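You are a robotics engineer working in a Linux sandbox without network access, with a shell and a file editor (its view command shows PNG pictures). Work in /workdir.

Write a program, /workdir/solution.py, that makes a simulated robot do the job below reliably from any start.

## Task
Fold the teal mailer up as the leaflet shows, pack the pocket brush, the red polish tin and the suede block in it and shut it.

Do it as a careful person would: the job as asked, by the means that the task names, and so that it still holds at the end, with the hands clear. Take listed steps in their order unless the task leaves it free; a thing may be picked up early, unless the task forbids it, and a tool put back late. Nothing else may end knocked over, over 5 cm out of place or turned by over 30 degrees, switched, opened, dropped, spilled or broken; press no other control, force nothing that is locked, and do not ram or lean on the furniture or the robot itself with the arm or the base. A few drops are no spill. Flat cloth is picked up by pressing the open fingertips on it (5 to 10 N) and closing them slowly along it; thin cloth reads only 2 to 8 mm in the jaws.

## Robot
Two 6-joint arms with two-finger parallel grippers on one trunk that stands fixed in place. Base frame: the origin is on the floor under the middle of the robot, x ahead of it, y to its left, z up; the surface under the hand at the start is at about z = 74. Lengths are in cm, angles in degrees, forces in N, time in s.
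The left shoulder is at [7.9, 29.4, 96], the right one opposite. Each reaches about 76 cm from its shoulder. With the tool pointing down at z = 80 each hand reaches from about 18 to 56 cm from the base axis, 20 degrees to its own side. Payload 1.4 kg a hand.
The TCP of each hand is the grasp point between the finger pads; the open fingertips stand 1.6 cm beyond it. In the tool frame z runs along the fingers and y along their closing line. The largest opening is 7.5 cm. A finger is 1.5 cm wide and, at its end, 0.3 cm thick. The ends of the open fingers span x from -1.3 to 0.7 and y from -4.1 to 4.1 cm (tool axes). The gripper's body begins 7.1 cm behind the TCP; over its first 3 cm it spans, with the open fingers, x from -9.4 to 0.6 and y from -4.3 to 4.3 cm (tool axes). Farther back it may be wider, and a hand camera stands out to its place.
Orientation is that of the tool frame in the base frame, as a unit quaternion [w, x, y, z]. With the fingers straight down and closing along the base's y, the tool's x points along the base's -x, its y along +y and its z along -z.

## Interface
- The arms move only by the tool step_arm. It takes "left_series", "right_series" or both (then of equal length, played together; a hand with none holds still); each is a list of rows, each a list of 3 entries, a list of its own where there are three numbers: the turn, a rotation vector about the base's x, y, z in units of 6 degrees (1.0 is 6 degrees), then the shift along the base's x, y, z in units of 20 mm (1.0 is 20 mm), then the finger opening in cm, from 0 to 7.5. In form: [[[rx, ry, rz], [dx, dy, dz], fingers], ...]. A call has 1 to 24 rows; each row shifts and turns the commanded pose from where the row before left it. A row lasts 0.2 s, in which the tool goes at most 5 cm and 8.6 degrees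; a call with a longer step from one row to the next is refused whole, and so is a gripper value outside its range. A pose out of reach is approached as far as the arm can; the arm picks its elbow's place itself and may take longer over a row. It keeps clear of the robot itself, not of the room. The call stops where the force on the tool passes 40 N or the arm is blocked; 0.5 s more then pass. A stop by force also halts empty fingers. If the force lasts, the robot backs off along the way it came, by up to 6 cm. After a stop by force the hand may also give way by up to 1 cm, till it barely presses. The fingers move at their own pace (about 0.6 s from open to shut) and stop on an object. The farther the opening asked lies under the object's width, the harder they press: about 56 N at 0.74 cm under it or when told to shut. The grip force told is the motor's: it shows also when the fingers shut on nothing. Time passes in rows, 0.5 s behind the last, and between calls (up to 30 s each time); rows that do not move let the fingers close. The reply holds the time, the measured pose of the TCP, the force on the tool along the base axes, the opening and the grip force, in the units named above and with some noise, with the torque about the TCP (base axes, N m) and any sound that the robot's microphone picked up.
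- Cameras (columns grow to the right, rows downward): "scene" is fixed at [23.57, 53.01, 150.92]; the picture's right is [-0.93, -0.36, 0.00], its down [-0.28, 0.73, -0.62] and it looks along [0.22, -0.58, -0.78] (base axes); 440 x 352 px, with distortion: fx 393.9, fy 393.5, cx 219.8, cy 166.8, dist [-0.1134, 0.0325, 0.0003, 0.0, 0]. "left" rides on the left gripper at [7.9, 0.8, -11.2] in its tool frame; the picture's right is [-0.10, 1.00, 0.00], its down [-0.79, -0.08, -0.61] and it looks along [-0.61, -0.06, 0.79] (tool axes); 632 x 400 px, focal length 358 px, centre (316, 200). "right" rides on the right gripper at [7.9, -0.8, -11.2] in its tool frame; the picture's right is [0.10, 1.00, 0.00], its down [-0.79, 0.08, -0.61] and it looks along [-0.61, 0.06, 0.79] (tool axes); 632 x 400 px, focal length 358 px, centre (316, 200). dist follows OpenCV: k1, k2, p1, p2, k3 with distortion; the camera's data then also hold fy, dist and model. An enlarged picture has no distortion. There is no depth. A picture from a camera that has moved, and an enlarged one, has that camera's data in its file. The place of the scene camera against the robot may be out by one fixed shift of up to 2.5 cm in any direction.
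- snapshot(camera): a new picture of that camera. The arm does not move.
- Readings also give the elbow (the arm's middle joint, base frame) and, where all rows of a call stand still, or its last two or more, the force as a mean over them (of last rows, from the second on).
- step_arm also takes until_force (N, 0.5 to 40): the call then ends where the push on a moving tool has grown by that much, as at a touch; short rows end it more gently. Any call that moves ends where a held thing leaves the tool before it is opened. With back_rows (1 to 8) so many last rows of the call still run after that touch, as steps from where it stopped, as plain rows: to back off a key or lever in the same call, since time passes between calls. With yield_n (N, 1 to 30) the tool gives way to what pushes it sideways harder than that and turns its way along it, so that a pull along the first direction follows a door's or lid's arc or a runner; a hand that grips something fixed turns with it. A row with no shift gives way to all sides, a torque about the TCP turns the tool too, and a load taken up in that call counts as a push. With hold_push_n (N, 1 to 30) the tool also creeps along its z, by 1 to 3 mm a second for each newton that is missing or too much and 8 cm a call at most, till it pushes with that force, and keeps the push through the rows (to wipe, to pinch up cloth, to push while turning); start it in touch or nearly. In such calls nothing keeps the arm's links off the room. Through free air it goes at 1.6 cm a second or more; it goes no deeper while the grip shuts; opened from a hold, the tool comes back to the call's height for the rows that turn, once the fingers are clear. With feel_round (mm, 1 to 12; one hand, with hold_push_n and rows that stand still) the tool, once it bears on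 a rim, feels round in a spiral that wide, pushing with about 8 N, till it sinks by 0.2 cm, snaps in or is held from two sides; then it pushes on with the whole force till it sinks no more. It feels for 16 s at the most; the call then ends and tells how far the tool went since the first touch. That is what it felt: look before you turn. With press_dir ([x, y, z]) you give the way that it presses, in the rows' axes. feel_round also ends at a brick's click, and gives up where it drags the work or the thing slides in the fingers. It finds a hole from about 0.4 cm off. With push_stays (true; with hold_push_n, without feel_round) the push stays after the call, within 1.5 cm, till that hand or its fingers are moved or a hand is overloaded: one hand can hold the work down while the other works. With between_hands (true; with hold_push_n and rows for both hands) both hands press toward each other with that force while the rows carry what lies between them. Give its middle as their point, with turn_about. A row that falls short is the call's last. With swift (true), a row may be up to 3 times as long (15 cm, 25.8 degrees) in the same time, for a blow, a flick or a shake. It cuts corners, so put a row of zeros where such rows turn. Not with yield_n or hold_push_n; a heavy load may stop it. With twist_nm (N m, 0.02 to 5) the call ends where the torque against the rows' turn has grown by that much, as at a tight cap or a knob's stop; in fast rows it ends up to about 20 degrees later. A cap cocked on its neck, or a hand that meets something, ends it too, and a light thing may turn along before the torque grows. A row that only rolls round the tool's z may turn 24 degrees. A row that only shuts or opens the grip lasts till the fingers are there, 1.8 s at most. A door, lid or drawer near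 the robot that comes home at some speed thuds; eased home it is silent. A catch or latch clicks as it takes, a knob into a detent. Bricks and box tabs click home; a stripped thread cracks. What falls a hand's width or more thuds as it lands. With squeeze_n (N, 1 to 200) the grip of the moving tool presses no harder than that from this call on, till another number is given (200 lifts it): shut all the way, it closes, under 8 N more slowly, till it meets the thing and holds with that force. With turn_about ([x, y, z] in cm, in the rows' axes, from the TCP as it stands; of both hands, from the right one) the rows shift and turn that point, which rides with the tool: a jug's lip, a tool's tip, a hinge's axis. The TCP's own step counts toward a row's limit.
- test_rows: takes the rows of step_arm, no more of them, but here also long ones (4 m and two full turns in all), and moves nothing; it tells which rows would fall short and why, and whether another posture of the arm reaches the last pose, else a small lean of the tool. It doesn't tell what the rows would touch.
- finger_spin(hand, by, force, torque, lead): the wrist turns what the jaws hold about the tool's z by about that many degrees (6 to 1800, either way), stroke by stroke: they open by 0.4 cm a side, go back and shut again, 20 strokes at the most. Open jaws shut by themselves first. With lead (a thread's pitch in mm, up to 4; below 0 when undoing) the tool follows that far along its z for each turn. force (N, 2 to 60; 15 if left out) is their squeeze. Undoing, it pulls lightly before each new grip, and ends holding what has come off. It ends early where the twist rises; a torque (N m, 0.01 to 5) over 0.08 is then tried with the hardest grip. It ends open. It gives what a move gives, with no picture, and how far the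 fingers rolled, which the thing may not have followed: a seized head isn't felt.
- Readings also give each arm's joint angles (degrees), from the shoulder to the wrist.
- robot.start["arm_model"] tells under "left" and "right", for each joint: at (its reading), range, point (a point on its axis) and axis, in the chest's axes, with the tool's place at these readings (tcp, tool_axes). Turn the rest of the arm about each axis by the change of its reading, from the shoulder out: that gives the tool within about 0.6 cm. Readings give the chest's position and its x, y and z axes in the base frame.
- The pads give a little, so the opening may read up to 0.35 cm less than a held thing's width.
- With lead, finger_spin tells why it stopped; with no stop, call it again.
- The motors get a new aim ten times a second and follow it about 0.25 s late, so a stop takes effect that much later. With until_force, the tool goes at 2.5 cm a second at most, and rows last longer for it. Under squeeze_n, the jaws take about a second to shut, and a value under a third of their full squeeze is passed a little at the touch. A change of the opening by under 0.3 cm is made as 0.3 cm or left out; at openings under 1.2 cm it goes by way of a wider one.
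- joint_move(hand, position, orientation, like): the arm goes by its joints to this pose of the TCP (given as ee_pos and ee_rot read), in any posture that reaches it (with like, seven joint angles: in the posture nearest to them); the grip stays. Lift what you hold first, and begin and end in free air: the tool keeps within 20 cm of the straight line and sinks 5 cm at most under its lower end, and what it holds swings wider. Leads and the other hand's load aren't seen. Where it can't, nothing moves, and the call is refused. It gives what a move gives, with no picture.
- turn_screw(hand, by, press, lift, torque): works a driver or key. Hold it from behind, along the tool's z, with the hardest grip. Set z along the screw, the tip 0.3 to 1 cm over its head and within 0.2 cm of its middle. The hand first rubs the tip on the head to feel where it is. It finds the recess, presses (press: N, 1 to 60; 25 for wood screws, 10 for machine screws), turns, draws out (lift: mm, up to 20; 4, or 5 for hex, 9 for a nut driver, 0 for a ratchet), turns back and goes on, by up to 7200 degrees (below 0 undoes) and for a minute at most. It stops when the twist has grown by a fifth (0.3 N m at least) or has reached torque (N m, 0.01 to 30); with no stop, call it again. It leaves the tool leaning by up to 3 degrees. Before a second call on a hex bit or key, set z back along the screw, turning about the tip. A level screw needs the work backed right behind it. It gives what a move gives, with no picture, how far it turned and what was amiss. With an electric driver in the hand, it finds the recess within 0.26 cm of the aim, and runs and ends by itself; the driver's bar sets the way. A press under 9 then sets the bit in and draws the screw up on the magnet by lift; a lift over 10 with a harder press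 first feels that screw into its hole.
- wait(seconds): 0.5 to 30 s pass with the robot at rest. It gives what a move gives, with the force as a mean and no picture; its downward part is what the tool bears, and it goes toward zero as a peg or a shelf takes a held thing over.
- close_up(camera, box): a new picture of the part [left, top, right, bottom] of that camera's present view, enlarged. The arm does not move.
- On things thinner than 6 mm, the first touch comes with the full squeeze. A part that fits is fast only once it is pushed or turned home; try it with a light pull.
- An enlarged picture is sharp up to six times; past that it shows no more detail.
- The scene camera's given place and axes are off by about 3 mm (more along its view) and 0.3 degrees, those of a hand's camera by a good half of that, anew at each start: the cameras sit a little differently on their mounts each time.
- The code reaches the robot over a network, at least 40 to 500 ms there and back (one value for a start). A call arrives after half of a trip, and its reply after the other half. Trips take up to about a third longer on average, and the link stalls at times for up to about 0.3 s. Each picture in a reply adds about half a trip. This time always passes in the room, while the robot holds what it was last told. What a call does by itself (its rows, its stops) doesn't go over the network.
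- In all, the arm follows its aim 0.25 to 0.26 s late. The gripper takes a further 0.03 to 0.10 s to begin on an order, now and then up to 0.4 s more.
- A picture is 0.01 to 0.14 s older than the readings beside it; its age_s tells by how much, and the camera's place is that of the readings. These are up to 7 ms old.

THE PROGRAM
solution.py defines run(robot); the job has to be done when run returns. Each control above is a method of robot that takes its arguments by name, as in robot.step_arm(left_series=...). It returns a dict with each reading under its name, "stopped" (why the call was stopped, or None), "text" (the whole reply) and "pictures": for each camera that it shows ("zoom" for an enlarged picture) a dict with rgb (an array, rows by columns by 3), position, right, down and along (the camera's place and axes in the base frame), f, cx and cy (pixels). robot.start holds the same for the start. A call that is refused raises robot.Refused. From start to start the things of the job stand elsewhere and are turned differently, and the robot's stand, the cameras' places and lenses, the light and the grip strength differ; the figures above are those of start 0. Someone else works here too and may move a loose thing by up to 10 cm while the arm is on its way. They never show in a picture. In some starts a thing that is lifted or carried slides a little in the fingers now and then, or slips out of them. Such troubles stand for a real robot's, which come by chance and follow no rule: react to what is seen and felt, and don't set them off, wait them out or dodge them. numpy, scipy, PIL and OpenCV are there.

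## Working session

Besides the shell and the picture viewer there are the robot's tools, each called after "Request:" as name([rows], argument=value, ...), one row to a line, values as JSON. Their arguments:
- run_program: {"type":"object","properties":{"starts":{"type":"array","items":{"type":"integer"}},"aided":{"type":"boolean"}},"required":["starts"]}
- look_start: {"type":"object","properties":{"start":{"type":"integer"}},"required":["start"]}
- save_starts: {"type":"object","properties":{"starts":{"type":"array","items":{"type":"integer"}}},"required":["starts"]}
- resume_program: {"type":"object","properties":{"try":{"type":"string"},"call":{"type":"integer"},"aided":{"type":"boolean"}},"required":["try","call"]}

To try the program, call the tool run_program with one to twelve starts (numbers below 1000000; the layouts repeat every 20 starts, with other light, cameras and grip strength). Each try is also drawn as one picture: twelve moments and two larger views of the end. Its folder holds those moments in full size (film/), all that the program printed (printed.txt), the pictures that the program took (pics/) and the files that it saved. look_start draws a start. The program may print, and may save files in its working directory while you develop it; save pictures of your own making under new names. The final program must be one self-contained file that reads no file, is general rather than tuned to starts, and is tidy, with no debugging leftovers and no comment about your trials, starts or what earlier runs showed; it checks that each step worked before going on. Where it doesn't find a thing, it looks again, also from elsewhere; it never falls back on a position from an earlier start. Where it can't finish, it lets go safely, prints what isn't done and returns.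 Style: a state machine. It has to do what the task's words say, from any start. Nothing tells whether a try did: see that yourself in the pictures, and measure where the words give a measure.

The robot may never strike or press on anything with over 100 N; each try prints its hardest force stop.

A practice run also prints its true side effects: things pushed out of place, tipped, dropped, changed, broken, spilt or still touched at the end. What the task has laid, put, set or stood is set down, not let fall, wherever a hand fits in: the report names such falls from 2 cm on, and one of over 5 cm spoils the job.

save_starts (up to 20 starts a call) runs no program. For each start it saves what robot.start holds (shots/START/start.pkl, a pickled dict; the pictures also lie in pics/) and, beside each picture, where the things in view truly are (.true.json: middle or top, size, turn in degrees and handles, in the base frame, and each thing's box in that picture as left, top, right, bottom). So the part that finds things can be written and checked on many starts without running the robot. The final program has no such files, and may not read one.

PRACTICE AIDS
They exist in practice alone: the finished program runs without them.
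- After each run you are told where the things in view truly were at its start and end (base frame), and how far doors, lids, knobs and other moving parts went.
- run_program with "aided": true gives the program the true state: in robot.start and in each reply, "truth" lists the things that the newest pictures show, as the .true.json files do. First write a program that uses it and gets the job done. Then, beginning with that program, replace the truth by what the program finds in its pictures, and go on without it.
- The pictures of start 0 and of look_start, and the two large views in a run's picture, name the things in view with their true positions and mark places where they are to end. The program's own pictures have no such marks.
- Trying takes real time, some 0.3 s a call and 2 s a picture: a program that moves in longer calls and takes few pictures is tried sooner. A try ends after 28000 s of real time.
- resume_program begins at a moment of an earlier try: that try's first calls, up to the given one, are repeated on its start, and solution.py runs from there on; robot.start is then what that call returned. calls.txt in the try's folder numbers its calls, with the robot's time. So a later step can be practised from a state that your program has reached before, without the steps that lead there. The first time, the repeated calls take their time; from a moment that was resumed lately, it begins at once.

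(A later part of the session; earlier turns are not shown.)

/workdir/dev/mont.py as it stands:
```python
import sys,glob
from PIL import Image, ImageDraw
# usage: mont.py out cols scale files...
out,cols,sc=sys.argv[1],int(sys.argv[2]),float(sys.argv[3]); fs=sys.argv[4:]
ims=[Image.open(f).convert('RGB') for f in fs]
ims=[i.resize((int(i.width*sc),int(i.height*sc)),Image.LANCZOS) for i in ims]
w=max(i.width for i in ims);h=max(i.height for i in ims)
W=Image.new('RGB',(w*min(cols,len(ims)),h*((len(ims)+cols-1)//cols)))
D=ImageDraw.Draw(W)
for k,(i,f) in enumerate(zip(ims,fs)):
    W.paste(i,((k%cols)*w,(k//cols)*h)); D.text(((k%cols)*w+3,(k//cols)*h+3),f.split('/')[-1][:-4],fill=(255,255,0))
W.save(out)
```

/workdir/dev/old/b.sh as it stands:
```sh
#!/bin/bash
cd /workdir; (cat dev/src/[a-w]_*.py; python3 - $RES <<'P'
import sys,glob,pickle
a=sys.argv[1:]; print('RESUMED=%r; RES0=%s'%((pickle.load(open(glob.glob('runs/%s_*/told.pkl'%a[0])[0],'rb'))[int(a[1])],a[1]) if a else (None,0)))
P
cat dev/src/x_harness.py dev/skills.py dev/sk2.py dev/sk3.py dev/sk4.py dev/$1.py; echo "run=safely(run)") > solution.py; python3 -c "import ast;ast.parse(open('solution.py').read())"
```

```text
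truly, at the start (base frame, cm): teal mailer middle [39.6, 2.9, 74.1], turned -59.0 degrees; pocket brush middle [49.5, 29.1, 75.0], turned -73.0 degrees; teal mailer inside top [39.9, 3.1, 74.2], turned -59.0 degrees; red polish tin middle [39.0, -32.2, 74.9], turned -148.0 degrees; suede block middle [58.1, -18.2, 74.9], turned -126.0 degrees; teal mailer right front ear middle [38.5, -9.3, 74.1], turned to -0.0 degrees (shut 90.0, open 0.0); teal mailer right inner wall middle [48.0, -11.0, 74.1], turned to -0.0 degrees (shut 90.0, open 0.0); teal mailer right wall top middle [46.6, -8.6, 74.1], turned to -0.0 degrees (shut 90.0, open 0.0); teal mailer right outer wall middle [45.1, -6.2, 74.1], turned to -0.0 degrees (shut 90.0, open 0.0); teal mailer left front ear middle [28.2, 7.6, 74.1], turned to -0.0 degrees (shut 90.0, open 0.0); teal mailer front wall middle [33.2, -0.9, 74.1], turned to 0.0 degrees (shut 90.0, open 0.0); teal mailer left outer wall middle [34.0, 12.1, 74.1], turned to -0.0 degrees (shut 90.0, open 0.0); teal mailer left wall top middle [32.5, 14.5, 74.1], turned to -0.0 degrees (shut 90.0, open 0.0); teal mailer left inner wall middle [31.1, 16.8, 74.1], turned to -0.0 degrees (shut 90.0, open 0.0); teal mailer right back ear middle [50.9, -1.8, 74.1], turned to 0.0 degrees (shut 90.0, open 0.0); teal mailer left back ear middle [40.6, 15.2, 74.1], turned to 0.0 degrees (shut 90.0, open 0.0)
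truly, at the end (base frame, cm): teal mailer left wall top middle [45.4, 8.2, 79.3], turned to 94.1 degrees (shut 90.0, open 0.0); teal mailer right wall top middle [45.4, -7.6, 79.3], turned to 96.2 degrees (shut 90.0, open 0.0); teal mailer left outer wall middle [45.4, 8.4, 76.7], turned to 89.5 degrees (shut 90.0, open 0.0); teal mailer right outer wall middle [45.4, -7.8, 76.7], turned to 89.5 degrees (shut 90.0, open 0.0); teal mailer left lid wing middle [45.4, 7.6, 77.2], turned to 88.8 degrees (shut 90.0, open 0.0); teal mailer left inner wall middle [45.4, 7.9, 76.7], turned to 85.0 degrees (shut 90.0, open 0.0); teal mailer right inner wall middle [45.4, -7.3, 76.7], turned to 83.0 degrees (shut 90.0, open 0.0); teal mailer right lid wing middle [45.4, -6.8, 77.2], turned to 95.5 degrees (shut 90.0, open 0.0); teal mailer front wall middle [40.5, 0.3, 76.7], turned to 89.4 degrees (shut 90.0, open 0.0); teal mailer tuck flap middle [40.7, 0.3, 76.6], turned to 88.0 degrees (shut 90.0, open 0.0); teal mailer lid middle [45.4, 0.3, 79.1], turned to 91.5 degrees (shut 90.0, open 0.0); teal mailer back wall middle [50.2, 0.3, 76.7], turned to 91.0 degrees (shut 90.0, open 0.0)
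truly, parts that move: teal mailer right front ear turns from 90 (shut) to 0 (open) degrees: -0 at the start, -0 to 162.7 on the way, 89.4 at the end; teal mailer right inner wall turns from 90 (shut) to 0 (open) degrees: -0 at the start, -0 to 107.8 on the way, 83 at the end; teal mailer right wall top turns from 90 (shut) to 0 (open) degrees: -0 at the start, -0 to 103.6 on the way, 96.2 at the end; teal mailer right outer wall turns from 90 (shut) to 0 (open) degrees: -0 at the start, -0 to 90.5 on the way, 89.5 at the end; teal mailer left front ear turns from 90 (shut) to 0 (open) degrees: -0 at the start, -0 to 169.8 on the way, 89.4 at the end; teal mailer front wall turns from 90 (shut) to 0 (open) degrees: 0 at the start, 0 to 90.5 on the way, 89.4 at the end; teal mailer left outer wall turns from 90 (shut) to 0 (open) degrees: -0 at the start, -0 to 90.5 on the way, 89.5 at the end; teal mailer left wall top turns from 90 (shut) to 0 (open) degrees: -0 at the start, -0.1 to 103.3 on the way, 94.1 at the end
The mailer is folded, packed and shut.

start 216: the program ran to its end; ended at 1022 s after 545 calls; force stops 0; side effects: none; picture: runs/107_start216/film.png
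truly, at the start (base frame, cm): teal mailer middle [46.5, -1.5, 74.1], turned -115.0 degrees; pocket brush middle [55.4, 25.7, 75.0], turned -135.0 degrees; red polish tin middle [58.9, -22.5, 74.9], turned 151.0 degrees; suede block middle [46.4, -28.3, 74.9], turned 141.0 degrees; teal mailer front wall middle [39.8, 1.6, 74.1], turned to 0.0 degrees (shut 90.0, open 0.0); teal mailer left front ear middle [44.1, 10.6, 74.1], turned to -0.0 degrees (shut 90.0, open 0.0); teal mailer right front ear middle [35.6, -7.4, 74.1], turned to -0.0 degrees (shut 90.0, open 0.0); teal mailer left outer wall middle [51.0, 8.1, 74.1], turned to -0.0 degrees (shut 90.0, open 0.0); teal mailer left wall top middle [52.3, 10.7, 74.1], turned to -0.0 degrees (shut 90.0, open 0.0); teal mailer left inner wall middle [53.4, 13.2, 74.1], turned to -0.0 degrees (shut 90.0, open 0.0); teal mailer right outer wall middle [41.9, -11.2, 74.1], turned to -0.0 degrees (shut 90.0, open 0.0); teal mailer right wall top middle [40.7, -13.8, 74.1], turned to -0.0 degrees (shut 90.0, open 0.0); teal mailer back wall middle [53.2, -4.7, 74.1], turned to -0.0 degrees (shut 90.0, open 0.0); teal mailer left back ear middle [57.3, 4.3, 74.1], turned to 0.0 degrees (shut 90.0, open 0.0); teal mailer right inner wall middle [39.5, -16.3, 74.1], turned to -0.0 degrees (shut 90.0, open 0.0); teal mailer right back ear middle [48.8, -13.6, 74.1], turned to 0.0 degrees (shut 90.0, open 0.0)
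truly, at the end (base frame, cm): teal mailer right wall top middle [45.0, -8.1, 79.3], turned to 94.3 degrees (shut 90.0, open 0.0); teal mailer left wall top middle [44.8, 7.7, 79.3], turned to 93.2 degrees (shut 90.0, open 0.0); teal mailer right outer wall middle [45.0, -8.3, 76.7], turned to 89.5 degrees (shut 90.0, open 0.0); teal mailer left outer wall middle [44.8, 7.9, 76.7], turned to 89.5 degrees (shut 90.0, open 0.0); teal mailer right inner wall middle [45.0, -7.8, 76.7], turned to 84.9 degrees (shut 90.0, open 0.0); teal mailer left lid wing middle [44.8, 7.0, 77.2], turned to 90.4 degrees (shut 90.0, open 0.0); teal mailer right lid wing middle [45.0, -7.3, 77.2], turned to 94.2 degrees (shut 90.0, open 0.0); teal mailer front wall middle [40.0, -0.3, 76.7], turned to 89.3 degrees (shut 90.0, open 0.0); teal mailer tuck flap middle [40.2, -0.3, 76.6], turned to 88.1 degrees (shut 90.0, open 0.0); teal mailer lid middle [44.9, -0.2, 79.1], turned to 91.4 degrees (shut 90.0, open 0.0); teal mailer back wall middle [49.7, -0.1, 76.7], turned to 91.1 degrees (shut 90.0, open 0.0)
truly, parts that move: teal mailer front wall turns from 90 (shut) to 0 (open) degrees: 0 at the start, 0 to 90.5 on the way, 89.3 at the end; teal mailer left front ear turns from 90 (shut) to 0 (open) degrees: -0 at the start, -0 to 164.9 on the way, 89.4 at the end; teal mailer right front ear turns from 90 (shut) to 0 (open) degrees: -0 at the start, -0 to 165.5 on the way, 89.4 at the end; teal mailer left outer wall turns from 90 (shut) to 0 (open) degrees: -0 at the start, -0 to 90.5 on the way, 89.5 at the end; teal mailer left wall top turns from 90 (shut) to 0 (open) degrees: -0 at the start, -0.1 to 103.5 on the way, 93.2 at the end; teal mailer left inner wall turns from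 90 (shut) to 0 (open) degrees: -0 at the start, -0 to 107.6 on the way, 85.9 at the end; teal mailer right outer wall turns from 90 (shut) to 0 (open) degrees: -0 at the start, -0 to 90.5 on the way, 89.5 at the end; teal mailer right wall top turns from 90 (shut) to 0 (open) degrees: -0 at the start, -0.1 to 103.3 on the way, 94.3 at the end
The mailer is folded, packed and shut.

start 232: the program ran to its end; ended at 1024 s after 544 calls; force stops 0; side effects: none; picture: runs/107_start232/film.png
truly, at the start (base frame, cm): teal mailer middle [27.0, 1.5, 74.1], turned -78.0 degrees; pocket brush middle [47.6, 36.6, 75.0], turned 73.0 degrees; teal mailer inside top [27.4, 1.6, 74.2], turned -78.0 degrees; red polish tin middle [34.4, -26.0, 74.9], turned 99.0 degrees; suede block middle [57.8, -7.2, 74.9], turned 106.0 degrees; teal mailer right inner wall middle [30.5, -14.4, 74.1], turned to -0.0 degrees (shut 90.0, open 0.0); teal mailer right wall top middle [29.9, -11.7, 74.1], turned to -0.0 degrees (shut 90.0, open 0.0); teal mailer right outer wall middle [29.3, -8.9, 74.1], turned to -0.0 degrees (shut 90.0, open 0.0); teal mailer right back ear middle [36.2, -6.7, 74.1], turned to 0.0 degrees (shut 90.0, open 0.0); teal mailer left back ear middle [32.1, 12.7, 74.1], turned to 0.0 degrees (shut 90.0, open 0.0); teal mailer left outer wall middle [24.8, 12.0, 74.1], turned to -0.0 degrees (shut 90.0, open 0.0); teal mailer left wall top middle [24.2, 14.7, 74.1], turned to -0.0 degrees (shut 90.0, open 0.0); teal mailer left inner wall middle [23.6, 17.4, 74.1], turned to -0.0 degrees (shut 90.0, open 0.0); teal mailer right front ear middle [22.0, -9.7, 74.1], turned to -0.0 degrees (shut 90.0, open 0.0); teal mailer right lid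 wing middle [43.5, -4.3, 74.1], turned to 0.0 degrees (shut 90.0, open 0.0); teal mailer left lid wing middle [39.7, 13.6, 74.1], turned to 0.0 degrees (shut 90.0, open 0.0)
truly, at the end (base frame, cm): teal mailer right wall top middle [43.8, -7.6, 79.3], turned to 88.9 degrees (shut 90.0, open 0.0); teal mailer left wall top middle [43.9, 8.1, 79.3], turned to 94.5 degrees (shut 90.0, open 0.0); teal mailer right outer wall middle [43.8, -7.9, 76.7], turned to 89.5 degrees (shut 90.0, open 0.0); teal mailer left outer wall middle [43.9, 8.3, 76.7], turned to 89.5 degrees (shut 90.0, open 0.0); teal mailer right inner wall middle [43.8, -7.3, 76.8], turned to 90.3 degrees (shut 90.0, open 0.0); teal mailer left lid wing middle [43.9, 7.5, 77.2], turned to 88.8 degrees (shut 90.0, open 0.0); teal mailer right lid wing middle [43.8, -6.9, 77.2], turned to 93.7 degrees (shut 90.0, open 0.0); teal mailer front wall middle [39.0, 0.3, 76.7], turned to 89.4 degrees (shut 90.0, open 0.0); teal mailer tuck flap middle [39.2, 0.3, 76.6], turned to 88.0 degrees (shut 90.0, open 0.0); teal mailer lid middle [43.9, 0.2, 79.1], turned to 91.5 degrees (shut 90.0, open 0.0); teal mailer back wall middle [48.7, 0.2, 76.7], turned to 91.0 degrees (shut 90.0, open 0.0)
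truly, parts that move: teal mailer right inner wall turns from 90 (shut) to 0 (open) degrees: -0 at the start, -0 to 106.9 on the way, 90.3 at the end; teal mailer right wall top turns from 90 (shut) to 0 (open) degrees: -0 at the start, -0.1 to 103.4 on the way, 88.9 at the end; teal mailer right outer wall turns from 90 (shut) to 0 (open) degrees: -0 at the start, -0 to 90.5 on the way, 89.5 at the end; teal mailer right back ear turns from 90 (shut) to 0 (open) degrees: 0 at the start, -46.1 to 172 on the way, 89.4 at the end; teal mailer left back ear turns from 90 (shut) to 0 (open) degrees: 0 at the start, -46 to 167.9 on the way, 89.4 at the end; teal mailer left outer wall turns from 90 (shut) to 0 (open) degrees: -0 at the start, -0 to 90.5 on the way, 89.5 at the end; teal mailer left wall top turns from 90 (shut) to 0 (open) degrees: -0 at the start, -0 to 103.4 on the way, 94.5 at the end; teal mailer left inner wall turns from 90 (shut) to 0 (open) degrees: -0 at the start, -0 to 105.3 on the way, 84.7 at the end
The mailer is folded, packed and shut.

start 245: the program ran to its end; ended at 1177 s after 577 calls; force stops 0; side effects: none; picture: runs/107_start245/film.png
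truly, at the start (base frame, cm): teal mailer middle [45.9, 37.7, 74.1], turned -50.0 degrees; pocket brush middle [52.7, -6.2, 75.0], turned 30.0 degrees; teal mailer inside top [46.2, 37.9, 74.2], turned -50.0 degrees; red polish tin middle [40.6, -10.0, 74.9], turned 143.0 degrees; suede block middle [39.2, -21.5, 74.9], turned 146.0 degrees; teal mailer front wall middle [40.3, 32.9, 74.1], turned to 0.0 degrees (shut 90.0, open 0.0); teal mailer right front ear middle [46.7, 25.4, 74.1], turned to -0.0 degrees (shut 90.0, open 0.0); teal mailer left front ear middle [34.0, 40.6, 74.1], turned to -0.0 degrees (shut 90.0, open 0.0); teal mailer right outer wall middle [52.8, 29.5, 74.1], turned to -0.0 degrees (shut 90.0, open 0.0); teal mailer right wall top middle [54.6, 27.3, 74.1], turned to -0.0 degrees (shut 90.0, open 0.0); teal mailer left outer wall middle [39.1, 45.9, 74.1], turned to -0.0 degrees (shut 90.0, open 0.0); teal mailer right inner wall middle [56.4, 25.2, 74.1], turned to -0.0 degrees (shut 90.0, open 0.0); teal mailer left wall top middle [37.3, 48.1, 74.1], turned to -0.0 degrees (shut 90.0, open 0.0); teal mailer back wall middle [51.7, 42.5, 74.1], turned to -0.0 degrees (shut 90.0, open 0.0); teal mailer left inner wall middle [35.5, 50.2, 74.1], turned to -0.0 degrees (shut 90.0, open 0.0); teal mailer right back ear middle [57.9, 34.7, 74.1], turned to 0.0 degrees (shut 90.0, open 0.0)
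truly, at the end (base frame, cm): teal mailer left wall top middle [44.5, 8.1, 79.3], turned to 93.9 degrees (shut 90.0, open 0.0); teal mailer right wall top middle [44.4, -7.7, 79.3], turned to 94.1 degrees (shut 90.0, open 0.0); teal mailer left outer wall middle [44.5, 8.3, 76.7], turned to 89.5 degrees (shut 90.0, open 0.0); teal mailer left lid wing middle [44.5, 7.5, 77.2], turned to 88.8 degrees (shut 90.0, open 0.0); teal mailer right outer wall middle [44.4, -7.9, 76.7], turned to 89.5 degrees (shut 90.0, open 0.0); teal mailer right inner wall middle [44.4, -7.4, 76.7], turned to 85.1 degrees (shut 90.0, open 0.0); teal mailer right lid wing middle [44.4, -6.9, 77.2], turned to 94.0 degrees (shut 90.0, open 0.0); teal mailer front wall middle [39.6, 0.2, 76.7], turned to 89.4 degrees (shut 90.0, open 0.0); teal mailer tuck flap middle [39.8, 0.2, 76.6], turned to 88.0 degrees (shut 90.0, open 0.0); teal mailer lid middle [44.5, 0.2, 79.1], turned to 91.5 degrees (shut 90.0, open 0.0); teal mailer back wall middle [49.2, 0.2, 76.7], turned to 91.0 degrees (shut 90.0, open 0.0)
truly, parts that move: teal mailer front wall turns from 90 (shut) to 0 (open) degrees: 0 at the start, 0 to 90.8 on the way, 89.4 at the end; teal mailer right front ear turns from 90 (shut) to 0 (open) degrees: -0 at the start, -0 to 162.9 on the way, 89.4 at the end; teal mailer left front ear turns from 90 (shut) to 0 (open) degrees: -0 at the start, -0 to 166.5 on the way, 89.4 at the end; teal mailer right outer wall turns from 90 (shut) to 0 (open) degrees: -0 at the start, -0 to 90.5 on the way, 89.5 at the end; teal mailer right wall top turns from 90 (shut) to 0 (open) degrees: -0 at the start, -0 to 103.5 on the way, 94.1 at the end; teal mailer left outer wall turns from 90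 (shut) to 0 (open) degrees: -0 at the start, -0 to 90.5 on the way, 89.5 at the end; teal mailer right inner wall turns from 90 (shut) to 0 (open) degrees: -0 at the start, -0 to 108.1 on the way, 85.1 at the end; teal mailer left wall top turns from 90 (shut) to 0 (open) degrees: -0 at the start, -0 to 103.2 on the way, 93.9 at the end
The mailer is folded, packed and shut.

start 250: the program ran to its end; ended at 1788 s after 814 calls; force stops 0; side effects: none; picture: runs/107_start250/film.png
truly, at the start (base frame, cm): teal mailer middle [44.6, -6.1, 74.1], turned -74.0 degrees; pocket brush middle [51.3, 19.0, 75.0], turned -58.0 degrees; teal mailer inside top [45.0, -6.0, 74.2], turned -74.0 degrees; red polish tin middle [61.0, -32.0, 74.9], turned -29.0 degrees; suede block middle [64.1, -4.0, 75.1], turned 22.0 degrees; teal mailer right front ear middle [40.3, -17.6, 74.1], turned to -0.0 degrees (shut 90.0, open 0.0); teal mailer front wall middle [37.5, -8.1, 74.1], turned to -0.0 degrees (shut 90.0, open 0.0); teal mailer right outer wall middle [47.5, -16.3, 74.1], turned to 0.0 degrees (shut 90.0, open 0.0); teal mailer right wall top middle [48.3, -19.1, 74.1], turned to 0.0 degrees (shut 90.0, open 0.0); teal mailer right inner wall middle [49.1, -21.7, 74.1], turned to 0.0 degrees (shut 90.0, open 0.0); teal mailer left inner wall middle [40.1, 9.6, 74.1], turned to -0.0 degrees (shut 90.0, open 0.0); teal mailer left front ear middle [34.9, 1.5, 74.1], turned to -0.0 degrees (shut 90.0, open 0.0); teal mailer left wall top middle [40.9, 6.9, 74.1], turned to -0.0 degrees (shut 90.0, open 0.0); teal mailer left outer wall middle [41.7, 4.2, 74.1], turned to -0.0 degrees (shut 90.0, open 0.0); teal mailer right back ear middle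 [54.3, -13.6, 74.1], turned to 0.0 degrees (shut 90.0, open 0.0); teal mailer back wall middle [51.8, -4.0, 74.1], turned to -0.0 degrees (shut 90.0, open 0.0)
truly, at the end (base frame, cm): teal mailer middle [42.9, 0.5, 74.1], turned -89.0 degrees; pocket brush middle [42.4, 6.1, 75.2], turned -90.0 degrees; teal mailer inside top [43.3, 0.5, 74.2], turned -89.0 degrees; red polish tin middle [40.8, 1.3, 75.1], turned 54.0 degrees; suede block middle [41.4, -4.2, 75.1], turned -90.0 degrees; teal mailer right lid wing middle [46.4, -6.5, 84.3], turned to 94.8 degrees (shut 90.0, open 0.0); teal mailer right wall top middle [43.0, -7.3, 79.3], turned to 96.1 degrees (shut 90.0, open 0.0); teal mailer left lid wing middle [46.2, 7.9, 84.3], turned to 88.4 degrees (shut 90.0, open 0.0); teal mailer left wall top middle [42.8, 8.4, 79.3], turned to 89.1 degrees (shut 90.0, open 0.0); teal mailer right outer wall middle [43.0, -7.6, 76.7], turned to 89.5 degrees (shut 90.0, open 0.0); teal mailer right inner wall middle [43.0, -7.0, 76.7], turned to 83.1 degrees (shut 90.0, open 0.0); teal mailer left outer wall middle [42.8, 8.6, 76.7], turned to 89.5 degrees (shut 90.0, open 0.0); teal mailer left inner wall middle [42.8, 8.1, 76.8], turned to 90.1 degrees (shut 90.0, open 0.0); teal mailer tuck flap middle [46.9, 0.6, 90.2], turned to 53.6 degrees (shut 90.0, open 0.0); teal mailer front wall middle [38.0, 0.5, 76.7], turned to 89.7 degrees (shut 90.0, open 0.0); teal mailer lid middle [48.2, 0.6, 84.0], turned to -4.2 degrees (shut 90.0, open 0.0)
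truly, parts that move: teal mailer right front ear turns from 90 (shut) to 0 (open) degrees: -0 at the start, -0 to 159.9 on the way, 89.4 at the end; teal mailer front wall turns from 90 (shut) to 0 (open) degrees: -0 at the start, -0 to 90.5 on the way, 89.7 at the end; teal mailer right outer wall turns from 90 (shut) to 0 (open) degrees: 0 at the start, 0 to 90.5 on the way, 89.5 at the end; teal mailer right wall top turns from 90 (shut) to 0 (open) degrees: 0 at the start, 0 to 103.6 on the way, 96.1 at the end; teal mailer right inner wall turns from 90 (shut) to 0 (open) degrees: 0 at the start, 0 to 106.8 on the way, 83.1 at the end; teal mailer left inner wall turns from 90 (shut) to 0 (open) degrees: -0 at the start, -0 to 106.8 on the way, 90.1 at the end; teal mailer left front ear turns from 90 (shut) to 0 (open) degrees: -0 at the start, -0 to 167.5 on the way, 89.4 at the end; teal mailer left wall top turns from 90 (shut) to 0 (open) degrees: -0 at the start, -0 to 103.4 on the way, 89.1 at the end
Trying again: the fingers missed the red polish tin
Stopped: could not shut the lid. Not done: shutting the lid.

start 258: the program ran to its end; ended at 1022 s after 548 calls; force stops 0; side effects: none; picture: runs/107_start258/film.png
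truly, at the start (base frame, cm): teal mailer middle [44.0, -8.5, 74.1], turned -55.0 degrees; pocket brush middle [39.2, 34.0, 75.0], turned -141.0 degrees; teal mailer inside top [44.3, -8.3, 74.2], turned -55.0 degrees; red polish tin middle [59.6, -31.8, 74.9], turned 62.0 degrees; suede block middle [59.2, -13.0, 75.0], turned 78.0 degrees; teal mailer front wall middle [37.9, -12.7, 74.1], turned to -0.0 degrees (shut 90.0, open 0.0); teal mailer right front ear middle [43.6, -20.8, 74.1], turned to -0.0 degrees (shut 90.0, open 0.0); teal mailer left front ear middle [32.3, -4.5, 74.1], turned to -0.0 degrees (shut 90.0, open 0.0); teal mailer right outer wall middle [50.0, -17.3, 74.1], turned to 0.0 degrees (shut 90.0, open 0.0); teal mailer right wall top middle [51.7, -19.6, 74.1], turned to 0.0 degrees (shut 90.0, open 0.0); teal mailer left outer wall middle [37.9, 0.3, 74.1], turned to -0.0 degrees (shut 90.0, open 0.0); teal mailer left inner wall middle [34.7, 4.9, 74.1], turned to -0.0 degrees (shut 90.0, open 0.0); teal mailer right inner wall middle [53.2, -21.9, 74.1], turned to 0.0 degrees (shut 90.0, open 0.0); teal mailer back wall middle [50.1, -4.2, 74.1], turned to -0.0 degrees (shut 90.0, open 0.0); teal mailer left wall top middle [36.3, 2.6, 74.1], turned to -0.0 degrees (shut 90.0, open 0.0); teal mailer right back ear middle [55.6, -12.5, 74.1], turned to -0.0 degrees (shut 90.0, open 0.0)
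truly, at the end (base frame, cm): teal mailer right wall top middle [43.3, -8.7, 79.3], turned to 93.8 degrees (shut 90.0, open 0.0); teal mailer left wall top middle [43.7, 7.0, 79.3], turned to 94.0 degrees (shut 90.0, open 0.0); teal mailer right outer wall middle [43.2, -9.0, 76.7], turned to 89.5 degrees (shut 90.0, open 0.0); teal mailer right inner wall middle [43.3, -8.4, 76.7], turned to 85.4 degrees (shut 90.0, open 0.0); teal mailer right lid wing middle [43.3, -8.1, 77.2], turned to 91.3 degrees (shut 90.0, open 0.0); teal mailer left outer wall middle [43.7, 7.2, 76.7], turned to 89.5 degrees (shut 90.0, open 0.0); teal mailer left inner wall middle [43.7, 6.7, 76.7], turned to 85.1 degrees (shut 90.0, open 0.0); teal mailer left lid wing middle [43.7, 6.4, 77.2], turned to 91.1 degrees (shut 90.0, open 0.0); teal mailer lid middle [43.5, -0.9, 79.1], turned to 91.5 degrees (shut 90.0, open 0.0); teal mailer front wall middle [38.6, -0.7, 76.7], turned to 89.4 degrees (shut 90.0, open 0.0); teal mailer tuck flap middle [38.8, -0.7, 76.6], turned to 88.0 degrees (shut 90.0, open 0.0); teal mailer back wall middle [48.3, -1.0, 76.7], turned to 91.0 degrees (shut 90.0, open 0.0)
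truly, parts that move: teal mailer front wall turns from 90 (shut) to 0 (open) degrees: -0 at the start, -0 to 91.2 on the way, 89.4 at the end; teal mailer right front ear turns from 90 (shut) to 0 (open) degrees: -0 at the start, -0 to 164.6 on the way, 89.4 at the end; teal mailer left front ear turns from 90 (shut) to 0 (open) degrees: -0 at the start, -0 to 163.3 on the way, 89.4 at the end; teal mailer right outer wall turns from 90 (shut) to 0 (open) degrees: 0 at the start, 0 to 90.5 on the way, 89.5 at the end; teal mailer right wall top turns from 90 (shut) to 0 (open) degrees: 0 at the start, 0 to 103.4 on the way, 93.8 at the end; teal mailer left outer wall turns from 90 (shut) to 0 (open) degrees: -0 at the start, -0 to 90.5 on the way, 89.5 at the end; teal mailer left inner wall turns from 90 (shut) to 0 (open) degrees: -0 at the start, -0 to 108.6 on the way, 85.1 at the end; teal mailer right inner wall turns from 90 (shut) to 0 (open) degrees: 0 at the start, 0 to 107.6 on the way, 85.4 at the end
The mailer is folded, packed and shut.
```

```bash
cd /workdir; ls runs/107_start209/pics | grep png | tail -42 | tr '\n' ' '; echo; ls runs/107_start250/pics | grep png | tail -100 | tr '\n' ' '; echo; sed -n '/ears and side walls/,$p' dev/src/h_fold.py
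```

```text
166_right.png 169_right.png 171_right.png 173_right.png 176_right.png 185_left.png 187_left.png 207_right.png 209_right.png 227_right.png 229_right.png 240_right.png 242_right.png 253_left.png 268_left.png 276_left.png 281_left.png 288_right.png 302_right.png 311_right.png 313_right.png 321_right.png 347_right.png 349_right.png 360_right.png 362_right.png 372_right.png 375_right.png 382_left.png 384_left.png 406_left.png 409_left.png 419_left.png 421_left.png 432_left.png 434_left.png 445_left.png 447_left.png 458_left.png 460_left.png 470_left.png 472_left.png 
399_left.png 402_right.png 404_left.png 406_left.png 414_right.png 417_right.png 418_left.png 427_left.png 430_right.png 432_right.png 435_right.png 445_left.png 447_left.png 449_left.png 452_right.png 454_right.png 456_right.png 459_right.png 461_right.png 468_left.png 471_left.png 472_right.png 480_left.png 484_right.png 486_right.png 488_right.png 495_left.png 498_left.png 499_right.png 508_left.png 512_right.png 518_right.png 528_left.png 538_left.png 540_left.png 555_left.png 557_left.png 572_left.png 574_left.png 579_left.png 581_left.png 583_left.png 585_left.png 594_left.png 596_left.png 604_left.png 606_left.png 609_right.png 611_right.png 624_left.png 626_left.png 628_left.png 630_left.png 633_right.png 635_right.png 648_left.png 650_left.png 665_left.png 667_left.png 674_right.png 677_left.png 679_left.png 682_right.png 684_right.png 697_left.png 699_left.png 714_left.png 716_left.png 723_right.png 726_left.png 728_left.png 731_right.png 733_right.png 746_left.png 748_left.png 763_left.png 765_left.png 772_right.png 775_left.png 777_left.png 780_right.png 782_right.png 795_left.png 797_left.png 811_left.png 813_left.png 820_right.png 823_left.png 825_left.png 828_right.png 830_right.png 843_left.png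 845_left.png 859_left.png 862_left.png 869_right.png 872_left.png 874_left.png 877_right.png 879_right.png 
# ---------------------------------------------------------------- ears and side walls

SIDE_WALL = ('outer', 'top', 'inner')
WALL_JAWS = leaning(-31, 0, -X)
BACK_SET = 87.5  # a side wall passes both the wing and the back ear while the back wall stands so


def wall_grip(hand, lean=46):
    return vec(0.2, 7.84 * hand.side, 2.6), leaning(-lean, 0, -X)


def grip_wall(bench, hand, place, R):
    def slip_off(bench, hand):
        bench.go(hand, Stop(push=NO_PUSH), Stop(opening=2.5), PAUSE, PAUSE, Stop(place - 7 * R[:, 2]),
                 squeeze_n=FULL_SQUEEZE)

    free_hands(bench)
    bench.fly(hand, place - 6 * R[:, 2], R, 3)
    bench.take_hold(hand, 'wall', slip_off)
    bench.go(hand, Stop(place), Stop(opening=0), PAUSE, PAUSE, PAUSE, squeeze_n=20)
    if hand.gap < 0.3:
        raise Setback(f'the {hand.name} wall is not between the fingers')


def hold_wall(bench, hand):
    """Holds the mailer down by the finished side wall on the hand's side."""
    if not bench.holds_by(hand, 'wall'):
        grip_wall(bench, hand, *wall_grip(hand))
        bench.go(hand, Stop(push=-11 * Z), PAUSE)
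        bench.look(bench.other(hand))


def fetch_box(bench):
    """Slides the box back to its place by a finished side wall."""
    def room(option):
        hand, (place, R) = option
        angles = [hand.joints_for(mailer.at(place - back * R[:, 2]), mailer.axes @ R)
                  for mailer in (bench.mailer, BOX_PLACE) for back in (0, 6)]
        return min(-np.inf if q is None else min(joint_room(q), *bench.rooms(hand, q, 3, [NO_POINTS] * 3)[[3, 5]])
                   for q in angles)

    leans = (46, 33, 20) if bench.mailer['tuck'] < 30 else (46,)  # a steeper hand would meet the folded flap
    hand, grip = max(((hand, wall_grip(hand, lean)) for hand in bench.hands.values() for lean in leans
                      if part(hand.side, 'outer') in bench.locked), key=room)
    grip_wall(bench, hand, *grip)
    carry(bench, hand, BOX_PLACE)
    free_hands(bench)


def hold_for(bench, side):
    """Has the other hand hold the mailer for work on this side."""
    (hold_wall if part(-side, 'outer') in bench.locked else hold_front)(bench, bench.hands[-side])


def push_ear(bench, hand, wall, R, angles, moment):
    side, inward = hand.side, X if wall == 'front' else -X
    arc = Arc(vec(0, 7.84 * side, 1.6) - 4.85 * inward, side * Y, inward, 3.3, R, 0.4)
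    behind = arc.place(angles[0]) - 1.5 * arc.outward(angles[0] + 90) - inward * (angles[0] < -45)
    bench.fly(hand, behind + 5 * side * Y + 3 * Z, value_at(angles[0], R), 0)
    bench.go(hand, Stop(behind), Stop(arc.place(angles[0])))
    bench.sweep(hand, arc, angles, moment, gain=0.3, most=4)
    rest = min(angles[-1], 165) / 2
    bench.go(hand, *arc.stops(angles[-1], rest - 15, step=20), Stop(arc.place(rest - 15) + 3 * side * Y + 2 * Z))
    bench.expect({part(side, f'{wall} ear'): rest})


def fold_ear(bench, side, wall):
    """Folds an ear far over, so that it springs back to nearly square."""
    def blade(angle):
        out = level(side * np.interp(angle, [0, 90, 168], [100, 85, 80]))
        return slanted(out, 45, out)

    def under_wing(angle):
        """Behind the mailer the wrist leans forward, away from the leaflet."""
        return leaning(np.interp(angle, [-20, 30], [-16, 0]), side * np.interp(angle, [-60, 0], [45, 55]), -X)

    hand, now = bench.hands[side], bench.mailer[part(side, f'{wall} ear')]
    if wall == 'front':
        push_ear(bench, hand, wall, blade, (min(now - 30, 20), 45, 90, 157), ramp([-10, 10, 40], [0, 4, 3.5]))
        return
    if now < 40:
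        push_ear(bench, hand, wall, under_wing, (min(now, 0) - 30, 0, 50, 105), ramp([-50, -20, 40], [0, 4, 3.5]))
    push_ear(bench, hand, wall, turn(-30 * Y) @ leaning(0, 47 * side, -X) @ turn(90 * side * Z), (20, 90, 171),
             ramp([45, 75], [0, 3.5]))


def roll_wall(bench, side):
    """Stands the outer wall up and rolls the inner wall over the ears and down inside."""
    def at(b, z, a=0.0):
        return vec(a, b * side, z)

    hand, holder = bench.hands[side], bench.hands[-side]
    by_front = bench.holds_by(holder, 'front')
    blade = slanted(side * Y, 55, -X)
    flat = bench.mailer[part(side, 'outer')] < 20
    stiff = flat and bench.mailer[part(side, 'top')] + bench.mailer[part(side, 'inner')] < 18
    arc = Arc(at(8.08, 0.1), side * Y, Z, 7.1 if stiff else 4.5, blade, 0.0)
    if flat:
        grip, R = front_grip(holder, 90) if by_front else wall_grip(holder)
        lift, roll = (1.0, 3) if by_front else (0.6, 4)
        bench.fly(hand, at(21, 2, -1.5) - 5 * blade[:, 2], blade, 0)
        bench.go(hand, Stop(at(20.5, 1.5, -1.5)), Stop(at(20.2, 0.3, -1.5)), pace=1.5)
        bench.go(holder, Stop(push=NO_PUSH), Stop(grip + lift * Z, turn(roll * side * X) @ R), PAUSE, pace=0.3)
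        bench.go(hand, Stop(at(17.9, 0.3, -1.5)), Stop(at(17.6, 1.7, -1) if stiff else at(12.4, 0.35)), pace=1)
        bench.go(holder, Stop(grip, R), Stop(push=-12 * Z), pace=0.3)
    else:
        bench.fly(hand, arc.place(12) + 6 * side * Y + Z, blade, 0)
        bench.go(hand, Stop(arc.place(12)))
    if by_front:
        tilt_front(bench, holder, 90, 78)
    if stiff:
        bench.go(hand, Stop(at(16.8, 2.6), push=at(-1.5, 1.5)), Stop(at(15.6, 2.3), push=at(-2.5, 1)),
                 Stop(at(14.9, 2.2), push=at(-2.5, 1.5)), pace=0.7)
    bench.expect({part(side, 'outer'): 90})
    bench.sweep(hand, arc, (17 if stiff else 8, 40, 70, 90), ramp([20, 40, 70], [14, 10, 10]), most=12)
    if by_front:
        tilt_front(bench, holder, 78, 91)

    inner_finger = np.sign(WALL_JAWS[:, 1] @ at(-1, 0))

    def tip(b, z, gap, push=NO_PUSH, R=WALL_JAWS):
        return Stop(at(b, z, -0.3) - inner_finger * gap / 2 * R[:, 1], R, gap, push)

    bench.go(hand, tip(9.5, 7.6, 0, R=leaning(-15, 35 * side, -X)), tip(10.8, 8.5, 0), tip(10.8, 8.5, OPEN), PAUSE,
             pace=1)
    hand.finger = inner_finger * OPEN / 2
    bench.go(hand, tip(8, 8.8, OPEN, at(-2, 0)), tip(5.8, 8.2, OPEN, at(-2, -1)), PAUSE,
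             tip(4.3, 6.2, OPEN, at(-1, -2)), PAUSE, tip(4.5, 4, OPEN, at(0, -2.3)), PAUSE,
             tip(5.1, 2.4, OPEN, at(1, -2)), PAUSE, pace=1)
    hand.finger = 0.0
    bench.expect({part(side, name): 90 for name in (*SIDE_WALL, 'front ear', 'back ear')})
    bench.go(hand, Stop(at(8.2, 2, -0.3), opening=5, push=-Z), PAUSE, squeeze_n=10)


def set_back_wall(bench, side, angle):
    """Brings the back wall to the angle with the fingers round a wing; its crease's friction then holds it."""
    (crease, up, _), out, hand = lid_axes(bench.mailer.but({'back': angle})), side * Y, bench.hands[side]
    spot = crease + 5.6 * up + 10.2 * out
    beside = spot + 5 * out + 2 * Z
    bench.fly(hand, beside, pointing(-out * sin(52) - Z * cos(52), Z), OPEN)
    bench.go(hand, Stop(spot), *(stop for gap in (4, 1.3, 0.5) for stop in (Stop(opening=gap), PAUSE, PAUSE)), PAUSE)
    bench.go(hand, Stop(opening=3), PAUSE, PAUSE, Stop(beside))
    bench.expect({'back': BACK_SET})


def straddle_wall(bench, side):
    """Stands up a wall that is rolled but has sprung out, and brings the fingers down on both sides of it."""
    def outer_tip(b, z, gap, lean, push=NO_PUSH):
        R = turn(-lean * side * X) @ WALL_JAWS
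        outward = R[:, 1] * np.sign(R[1, 1] * side)
        return Stop(vec(-0.3, b * side, z) - gap / 2 * outward, R, gap, push)

    hand = bench.hands[side]
    bench.fly(hand, *outer_tip(18, 6, 6.5, 35)[:3])
    bench.go(hand, outer_tip(13, 2.6, 6.5, 35), outer_tip(8.4, 3.2, 6.5, 35, -2 * side * Y), PAUSE,
             outer_tip(8.3, 3, 4.8, 15, -2 * side * Y), outer_tip(8.3, 2, 4.2, 0, -side * Y), PAUSE,
             pace=1, squeeze_n=10)
    bench.expect({part(side, name): 90 for name in SIDE_WALL})


def lock_wall(bench, side):
    """Squeezes the rolled wall at its foot, drags its tab down into the slot and presses on its top till it clicks."""
    def at(b, z):
        return vec(-0.3, b * side, z)

    hand, jaws = bench.hands[side], WALL_JAWS
    bench.go(hand, Stop(at(7.1, 1.4), None, 2.6, NO_PUSH), PAUSE, PAUSE, Stop(at(7.5, 1.3), opening=1.2), PAUSE, PAUSE,
             Stop(at(7.85, 1.3), opening=0), PAUSE, PAUSE, PAUSE, squeeze_n=10)
    for squeeze in (18, 28, 40, 52):
        if hand.gap > 0.85:
            bench.go(hand, PAUSE, PAUSE, PAUSE, squeeze_n=squeeze)
    closed = 0.4 < hand.gap <= 0.85
    if closed:
        bench.go(hand, PAUSE, PAUSE, Stop(push=-12 * Z), PAUSE, squeeze_n=8)
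        bench.go(hand, Stop(push=-8 * Z), PAUSE, PAUSE, squeeze_n=4)
    bench.go(hand, Stop(push=NO_PUSH), Stop(opening=2.5 if closed else OPEN), PAUSE, PAUSE,
             Stop(at(7.85, 2.2) - 7 * jaws[:, 2]), squeeze_n=FULL_SQUEEZE)
    if closed:
        top = at(7.84, 5.3 + lowest_corner(jaws))
        bench.go(hand, Stop(top + 2 * Z, opening=0), PAUSE, PAUSE, Stop(top + 0.4 * Z))
        bench.go(hand, Stop(top, push=-14 * Z), PAUSE, Stop(push=NO_PUSH), Stop(top + 4 * Z), pace=0.8)
```

View /workdir/runs/107_start209/film.png

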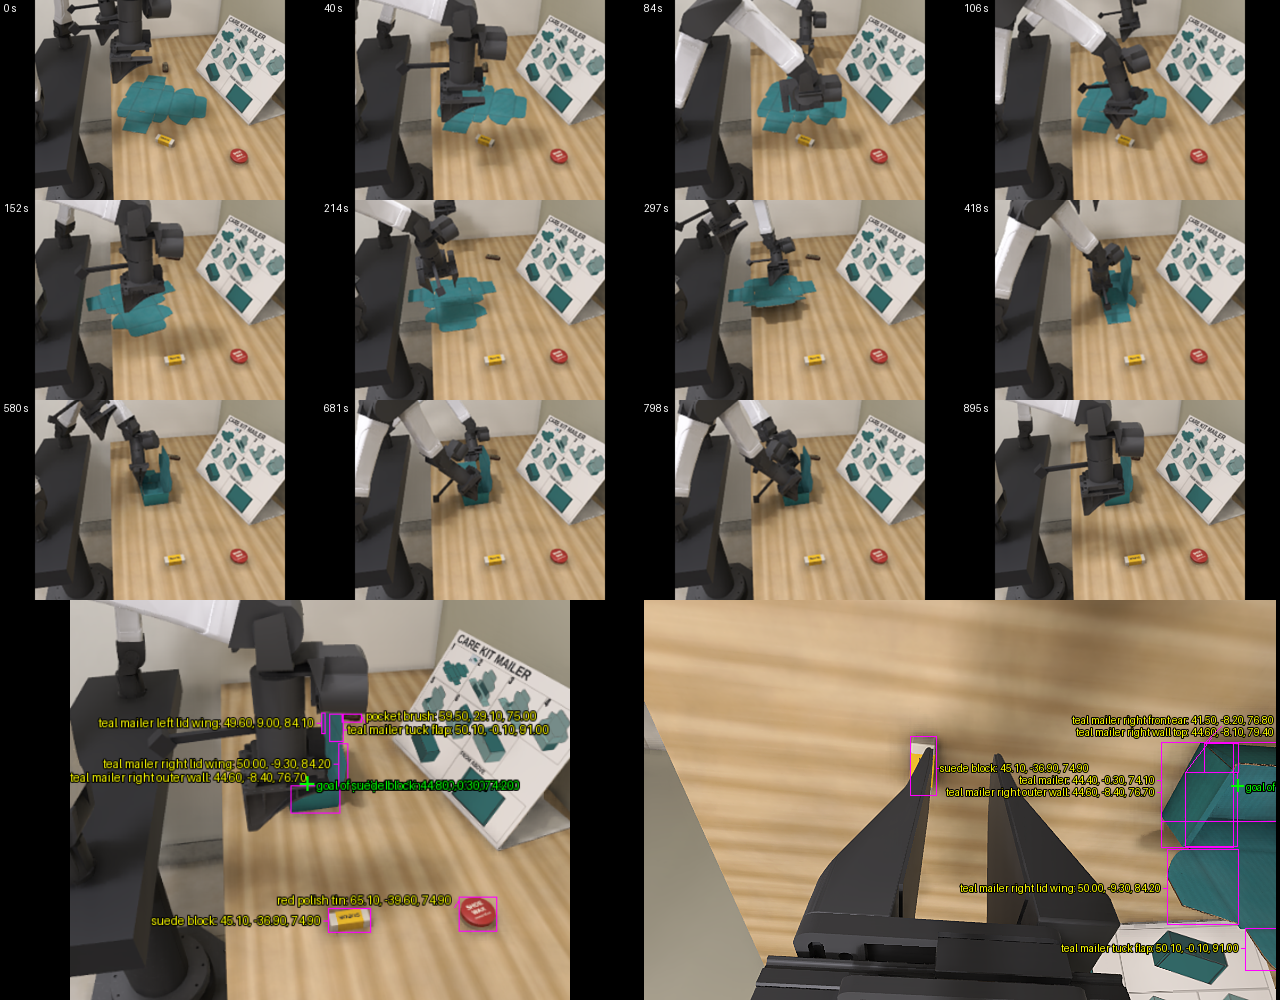

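```bash
cd /workdir; p=runs/107_start209/pics; python3 dev/mont.py view/a.png 3 0.8 $p/349_right.png $p/362_right.png $p/372_right.png $p/382_left.png $p/384_left.png $p/406_left.png $p/409_left.png $p/419_left.png $p/421_left.png $p/470_left.png $p/472_left.png $p/375_right.png; cat dev/b.sh; cat dev/src/z_dev.py | head -120
```

```text
#!/bin/bash
# [RES="067 123"] [STOP=state] [REC=n] [MAXC=n] [AFTER="python"] dev/b.sh   -> solution.py with harness;  dev/b.sh final -> plain
cd /workdir
if [ "$1" = final ]; then cat dev/src/[a-w]_*.py > solution.py; else
(cat dev/src/[a-w]_*.py dev/src/z_dev.py; python3 - $RES <<'P'
import sys,glob,pickle,base64,os
a=sys.argv[1:]; R=None; n=0
if a:
    f=open(glob.glob(('runs/%s/points.pkl' if '_' in a[0] else 'runs/%s_*/points.pkl')%a[0])[0],'rb')
    while 1:
        n,b=pickle.load(f)
        if n==int(a[1]): break
    R=base64.b64encode(b)
E=os.environ.get
print('RESUMED=%r; RES0=%d; STOP_AT=%r; MAX_RECOVER=%s; MAX_CALLS=%s; AFTER_RESUME=%r'%(R,n,E('STOP'),E('REC',6),E('MAXC',1500),E('AFTER','')))
P
) > solution.py; fi; python3 -c "import ast;ast.parse(open('solution.py').read())"


# ======== development harness (not part of the final program)
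import sys, time, pickle, io, zlib, base64, types, traceback
np.set_printoptions(precision=1, suppress=True, linewidth=200)
_G = globals(); _LOG = open('log.txt', 'w'); _TR = open('trace.txt', 'w'); _SPY = [None]; _JOB = [None]
def log(*a):
    s = ' '.join(map(str, a)); n = _SPY[0].n if _SPY[0] else 0
    for f in (_LOG, _TR): f.write(f'{n} {s}\n'); f.flush()
def trace(s): _TR.write(f'{_SPY[0].n}   {s}\n'); _TR.flush()
def print(*a): log('PRINT', *a)
TRUE_NAME = {'front': 'front wall', 'back': 'back wall', 'lid': 'lid', 'tuck': 'tuck flap'}
for _s in (1, -1):
    for _a, _b in (('outer', 'outer wall'), ('top', 'wall top'), ('inner', 'inner wall'), ('front ear',) * 2, ('back ear',) * 2, ('wing', 'lid wing')):
        TRUE_NAME[part(_s, _a)] = part(_s, _b)
def short(n): return ''.join(w[0] for w in n.split()).upper()
def tidy(v): return str(np.round(v, 1)).replace('  ', ' ').replace('[ ', '[').replace('. ', ' ').replace('.]', ']').replace('  ', ' ').replace('-0 ', '0 ')
class Spy:
    def __init__(s, robot):
        s.robot = robot; s.start = robot.start; s.Refused = robot.Refused; s.T = {}; s.n = RES0; s.time = 0; s.seen = {}; s.upd(robot.start)
    def upd(s, r):
        for t in r.get('truth', []): s.T[t['name']] = t
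        s.now = {t['name'] for t in r.get('truth', [])}; s.time = r.get('time', s.time)
        odd = {k: r[k] for k in r if not k.startswith(('left_', 'right_', 'chest', 'time', 'truth', 'text', 'pictures', 'stopped', 'left joints', 'right joints', 'arm_model')) and 'so far' not in k and 'head' not in k}
        if odd and not r.get('pictures'): log('NOTE', str(odd)[:200])
        if r.get('stopped'): log('STOP', r['stopped'])
    def __getattr__(s, k):
        def f(**kw):
            s.n += 1; r = getattr(s.robot, k)(**kw); s.upd(r); return r
        return f
    def mailer(s):
        m = s.T.get('teal mailer')
        return m and {'x': m['centre'][0], 'y': m['centre'][1], 'heading': m['yaw'] + 90, **{k: s.T['teal mailer ' + v]['now'] for k, v in TRUE_NAME.items() if 'teal mailer ' + v in s.now}}
    def changes(s):
        t = s.mailer(); o = []
        if not t: return ''
        m = s.T['teal mailer']; p = np.array([*m['centre'], t['heading'], m['tilt']], float); p[2] -= 74
        if (abs(p - s.seen.get('M', 0)) > [.15, .15, .15, 1.2, 1.2]).any(): s.seen['M'] = p; o.append('M' + tidy(p))
        for k in CREASES:
            if k in t and abs(t[k] - s.seen.get(k, 0)) > 1.5: s.seen[k] = t[k]; o.append('%s=%.0f' % (short(k), t[k]))
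        for n, u in s.T.items():
            if not n.startswith('teal') and 'centre' in u:
                p = np.array([*u['centre'], u['yaw'] + 90, u.get('tilt', 0)], float)
                if (abs(p - s.seen.get(n, 0)) > [.2, .2, .15, 3, 3]).any(): s.seen[n] = p; o.append(n.split()[-1] + tidy(p))
        return ' '.join(o)
class _P(pickle.Pickler):
    def persistent_id(s, o):
        if isinstance(o, Spy): return ('spy',)
        if isinstance(o, (type, types.FunctionType)) and _G.get(o.__name__) is o and not o.__module__.startswith(('numpy', 'scipy', 'collections')): return ('g', o.__name__)
        if isinstance(o, types.FunctionType) and '<locals>' in o.__qualname__:
            return ('fn', o.__qualname__, dict(zip(o.__code__.co_freevars, [c.cell_contents for c in o.__closure__ or ()])))
class _U(pickle.Unpickler):
    def persistent_load(s, p):
        if p[0] == 'spy': return _SPY[0]
        if p[0] == 'g': return _G[p[1]]
        outer, _, inner = p[1].split('.'); code = next(c for c in _ORIG.get(outer, _G[outer]).__code__.co_consts if getattr(c, 'co_name', 0) == inner)
        return types.FunctionType(code, _G, inner, None, tuple(types.CellType(p[2][n]) for n in code.co_freevars))
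_ORIG = {}
def dumps(o): b = io.BytesIO(); _P(b, 4).dump(o); return zlib.compress(b.getvalue(), 1)
def loads(b): return _U(io.BytesIO(zlib.decompress(b))).load()
def hook(owner, name):
    def deco(f):
        orig = owner[name] if isinstance(owner, dict) else getattr(owner, name)
        def g(*a, **k): return f(orig, *a, **k)
        g.__name__ = name; g.__qualname__ = name
        if isinstance(owner, dict): _ORIG[name] = orig; owner[name] = g
        else: setattr(owner, name, g)
    return deco
def caller():
    f = sys._getframe(2)
    while f.f_code.co_name in ('g', '_', 'move', 'go', 'play', 'fly', 'travel', 'sweep', 'home', 'views', 'release', 'back_off', 'look', 'check'): last = f.f_code.co_name; f = f.f_back
    return f'{f.f_code.co_name}:{f.f_lineno - f.f_code.co_firstlineno}' + ('' if last in ('go', 'move', 'g') else '/' + last)
@hook(Body, 'play')
def _(orig, self, ways, **kw):
    try: return orig(self, ways, **kw)
    finally:
        m = _JOB[0].bench.mailer; M = m.axes if m else np.eye(3)
        trace(caller() + ''.join(' |%s e%s F%s g%.1f' % (h.name[0], tidy((h.pose[0] - h.goal[0]) @ M), tidy(np.round(h.felt @ M)), h.gap) for h in ways) + ' | ' + _SPY[0].changes())
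@hook(Bench, 'picture')
def _(orig, self, hand):
    p = orig(self, hand); p.n = _K[0]; _K[0] += 1; return p
_K = [0]
@hook(Body, 'anchor')
def _(orig, self, h):
    q, (p, R) = h.q, h.reading; orig(self, h); log(' anchor', h.name, h.adrift, tidy(h.reading[0] - p), tidy(turn_between(R, h.reading[1])))
def light(ps): return [(p.n, p.camera, p.q, p.gap, p.other_arm) for p in ps]
_SEEN = open('seen.pkl', 'wb')
def record(*a): pickle.dump(dumps(a), _SEEN); _SEEN.flush()
@hook(Bench, 'follow')
def _(orig, self, pictures, ranges):
    before = self.mailer; t0 = time.process_time(); ok = orig(self, pictures, ranges); t = _SPY[0].mailer(); m = self.mailer
    record('follow', _SPY[0].n, light(pictures), before.values, ranges, self.locked, m.values, t)
    o = ' '.join('%s=%.0f' % (short(k), m[k]) + ('(%.0f)' % t[k] if t and k in t else '') for k in CREASES if k in ranges or t and k in t and abs(t[k] - m[k]) > 4)
    d = ' d' + tidy([m['x'] - t['x'], m['y'] - t['y'], wrapped(m['heading'] - t['heading'])]) if t else ''
    log(' saw' if ok else ' MISS', caller(), tidy([m['x'], m['y'], m['heading']]) + d, o, 'm%.0f/%.2f' % match(pictures, m), '%.1fs' % (time.process_time() - t0)); return ok
def things_line(bench):
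    o = []
    for t in bench.things:
        u = next((v for n, v in _SPY[0].T.items() if n.split()[-1] == t.name.split()[-1]), None)
        if not t.pose: o.append(t.name.split()[-1] + '?'); continue
        p = np.r_[t.pose[0][:2], bearing(t.pose[1][:, 0])]
        o.append(t.name.split()[-1] + tidy(p) + ('*' if t in bench.packed else '') + ('d' + tidy([*(p[:2] - u['centre'][:2]), 0 if t.round else (p[2] - u['yaw']) % 180 - 90]) if u else ''))
    return ' '.join(o)
for _n in ('locate', 'inspect_box', 'calibrate_on_blank'):
    @hook(_G, _n)
    def _(orig, bench, *a, _n=_n):
        try: return orig(bench, *a)
        finally: log(' ' + _n, things_line(bench), *([tidy(h.errors[:6]) for h in bench.hands.values()] if _n[0] == 'c' else []))
@hook(_G, 'pick_up')
def _(orig, bench, thing, g, *a):
    log(' pick', thing.name, g.hand.name, 'cost %.1f lean %.0f out %.0f open %.1f' % (g.cost, g.lean, bearing(g.R[:, 0]), g.opening)); return orig(bench, thing, g, *a)
def run(robot):
    spy = _SPY[0] = Spy(robot); job = _JOB[0] = loads(base64.b64decode(RESUMED)) if RESUMED else Job(spy); points = open('points.pkl', 'wb')
    if RESUMED: exec(AFTER_RESUME, _G, {'job': job, 'bench': job.bench})
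    try:
        while job.state:
            try:
                pickle.dump((spy.n, dumps(job)), points); points.flush(); log('STATE', job.state.__name__, 't=%.0f' % spy.time, 'upset' * job.upset)
                if job.state.__name__ == STOP_AT or spy.n > MAX_CALLS: return
                job.advance()
```

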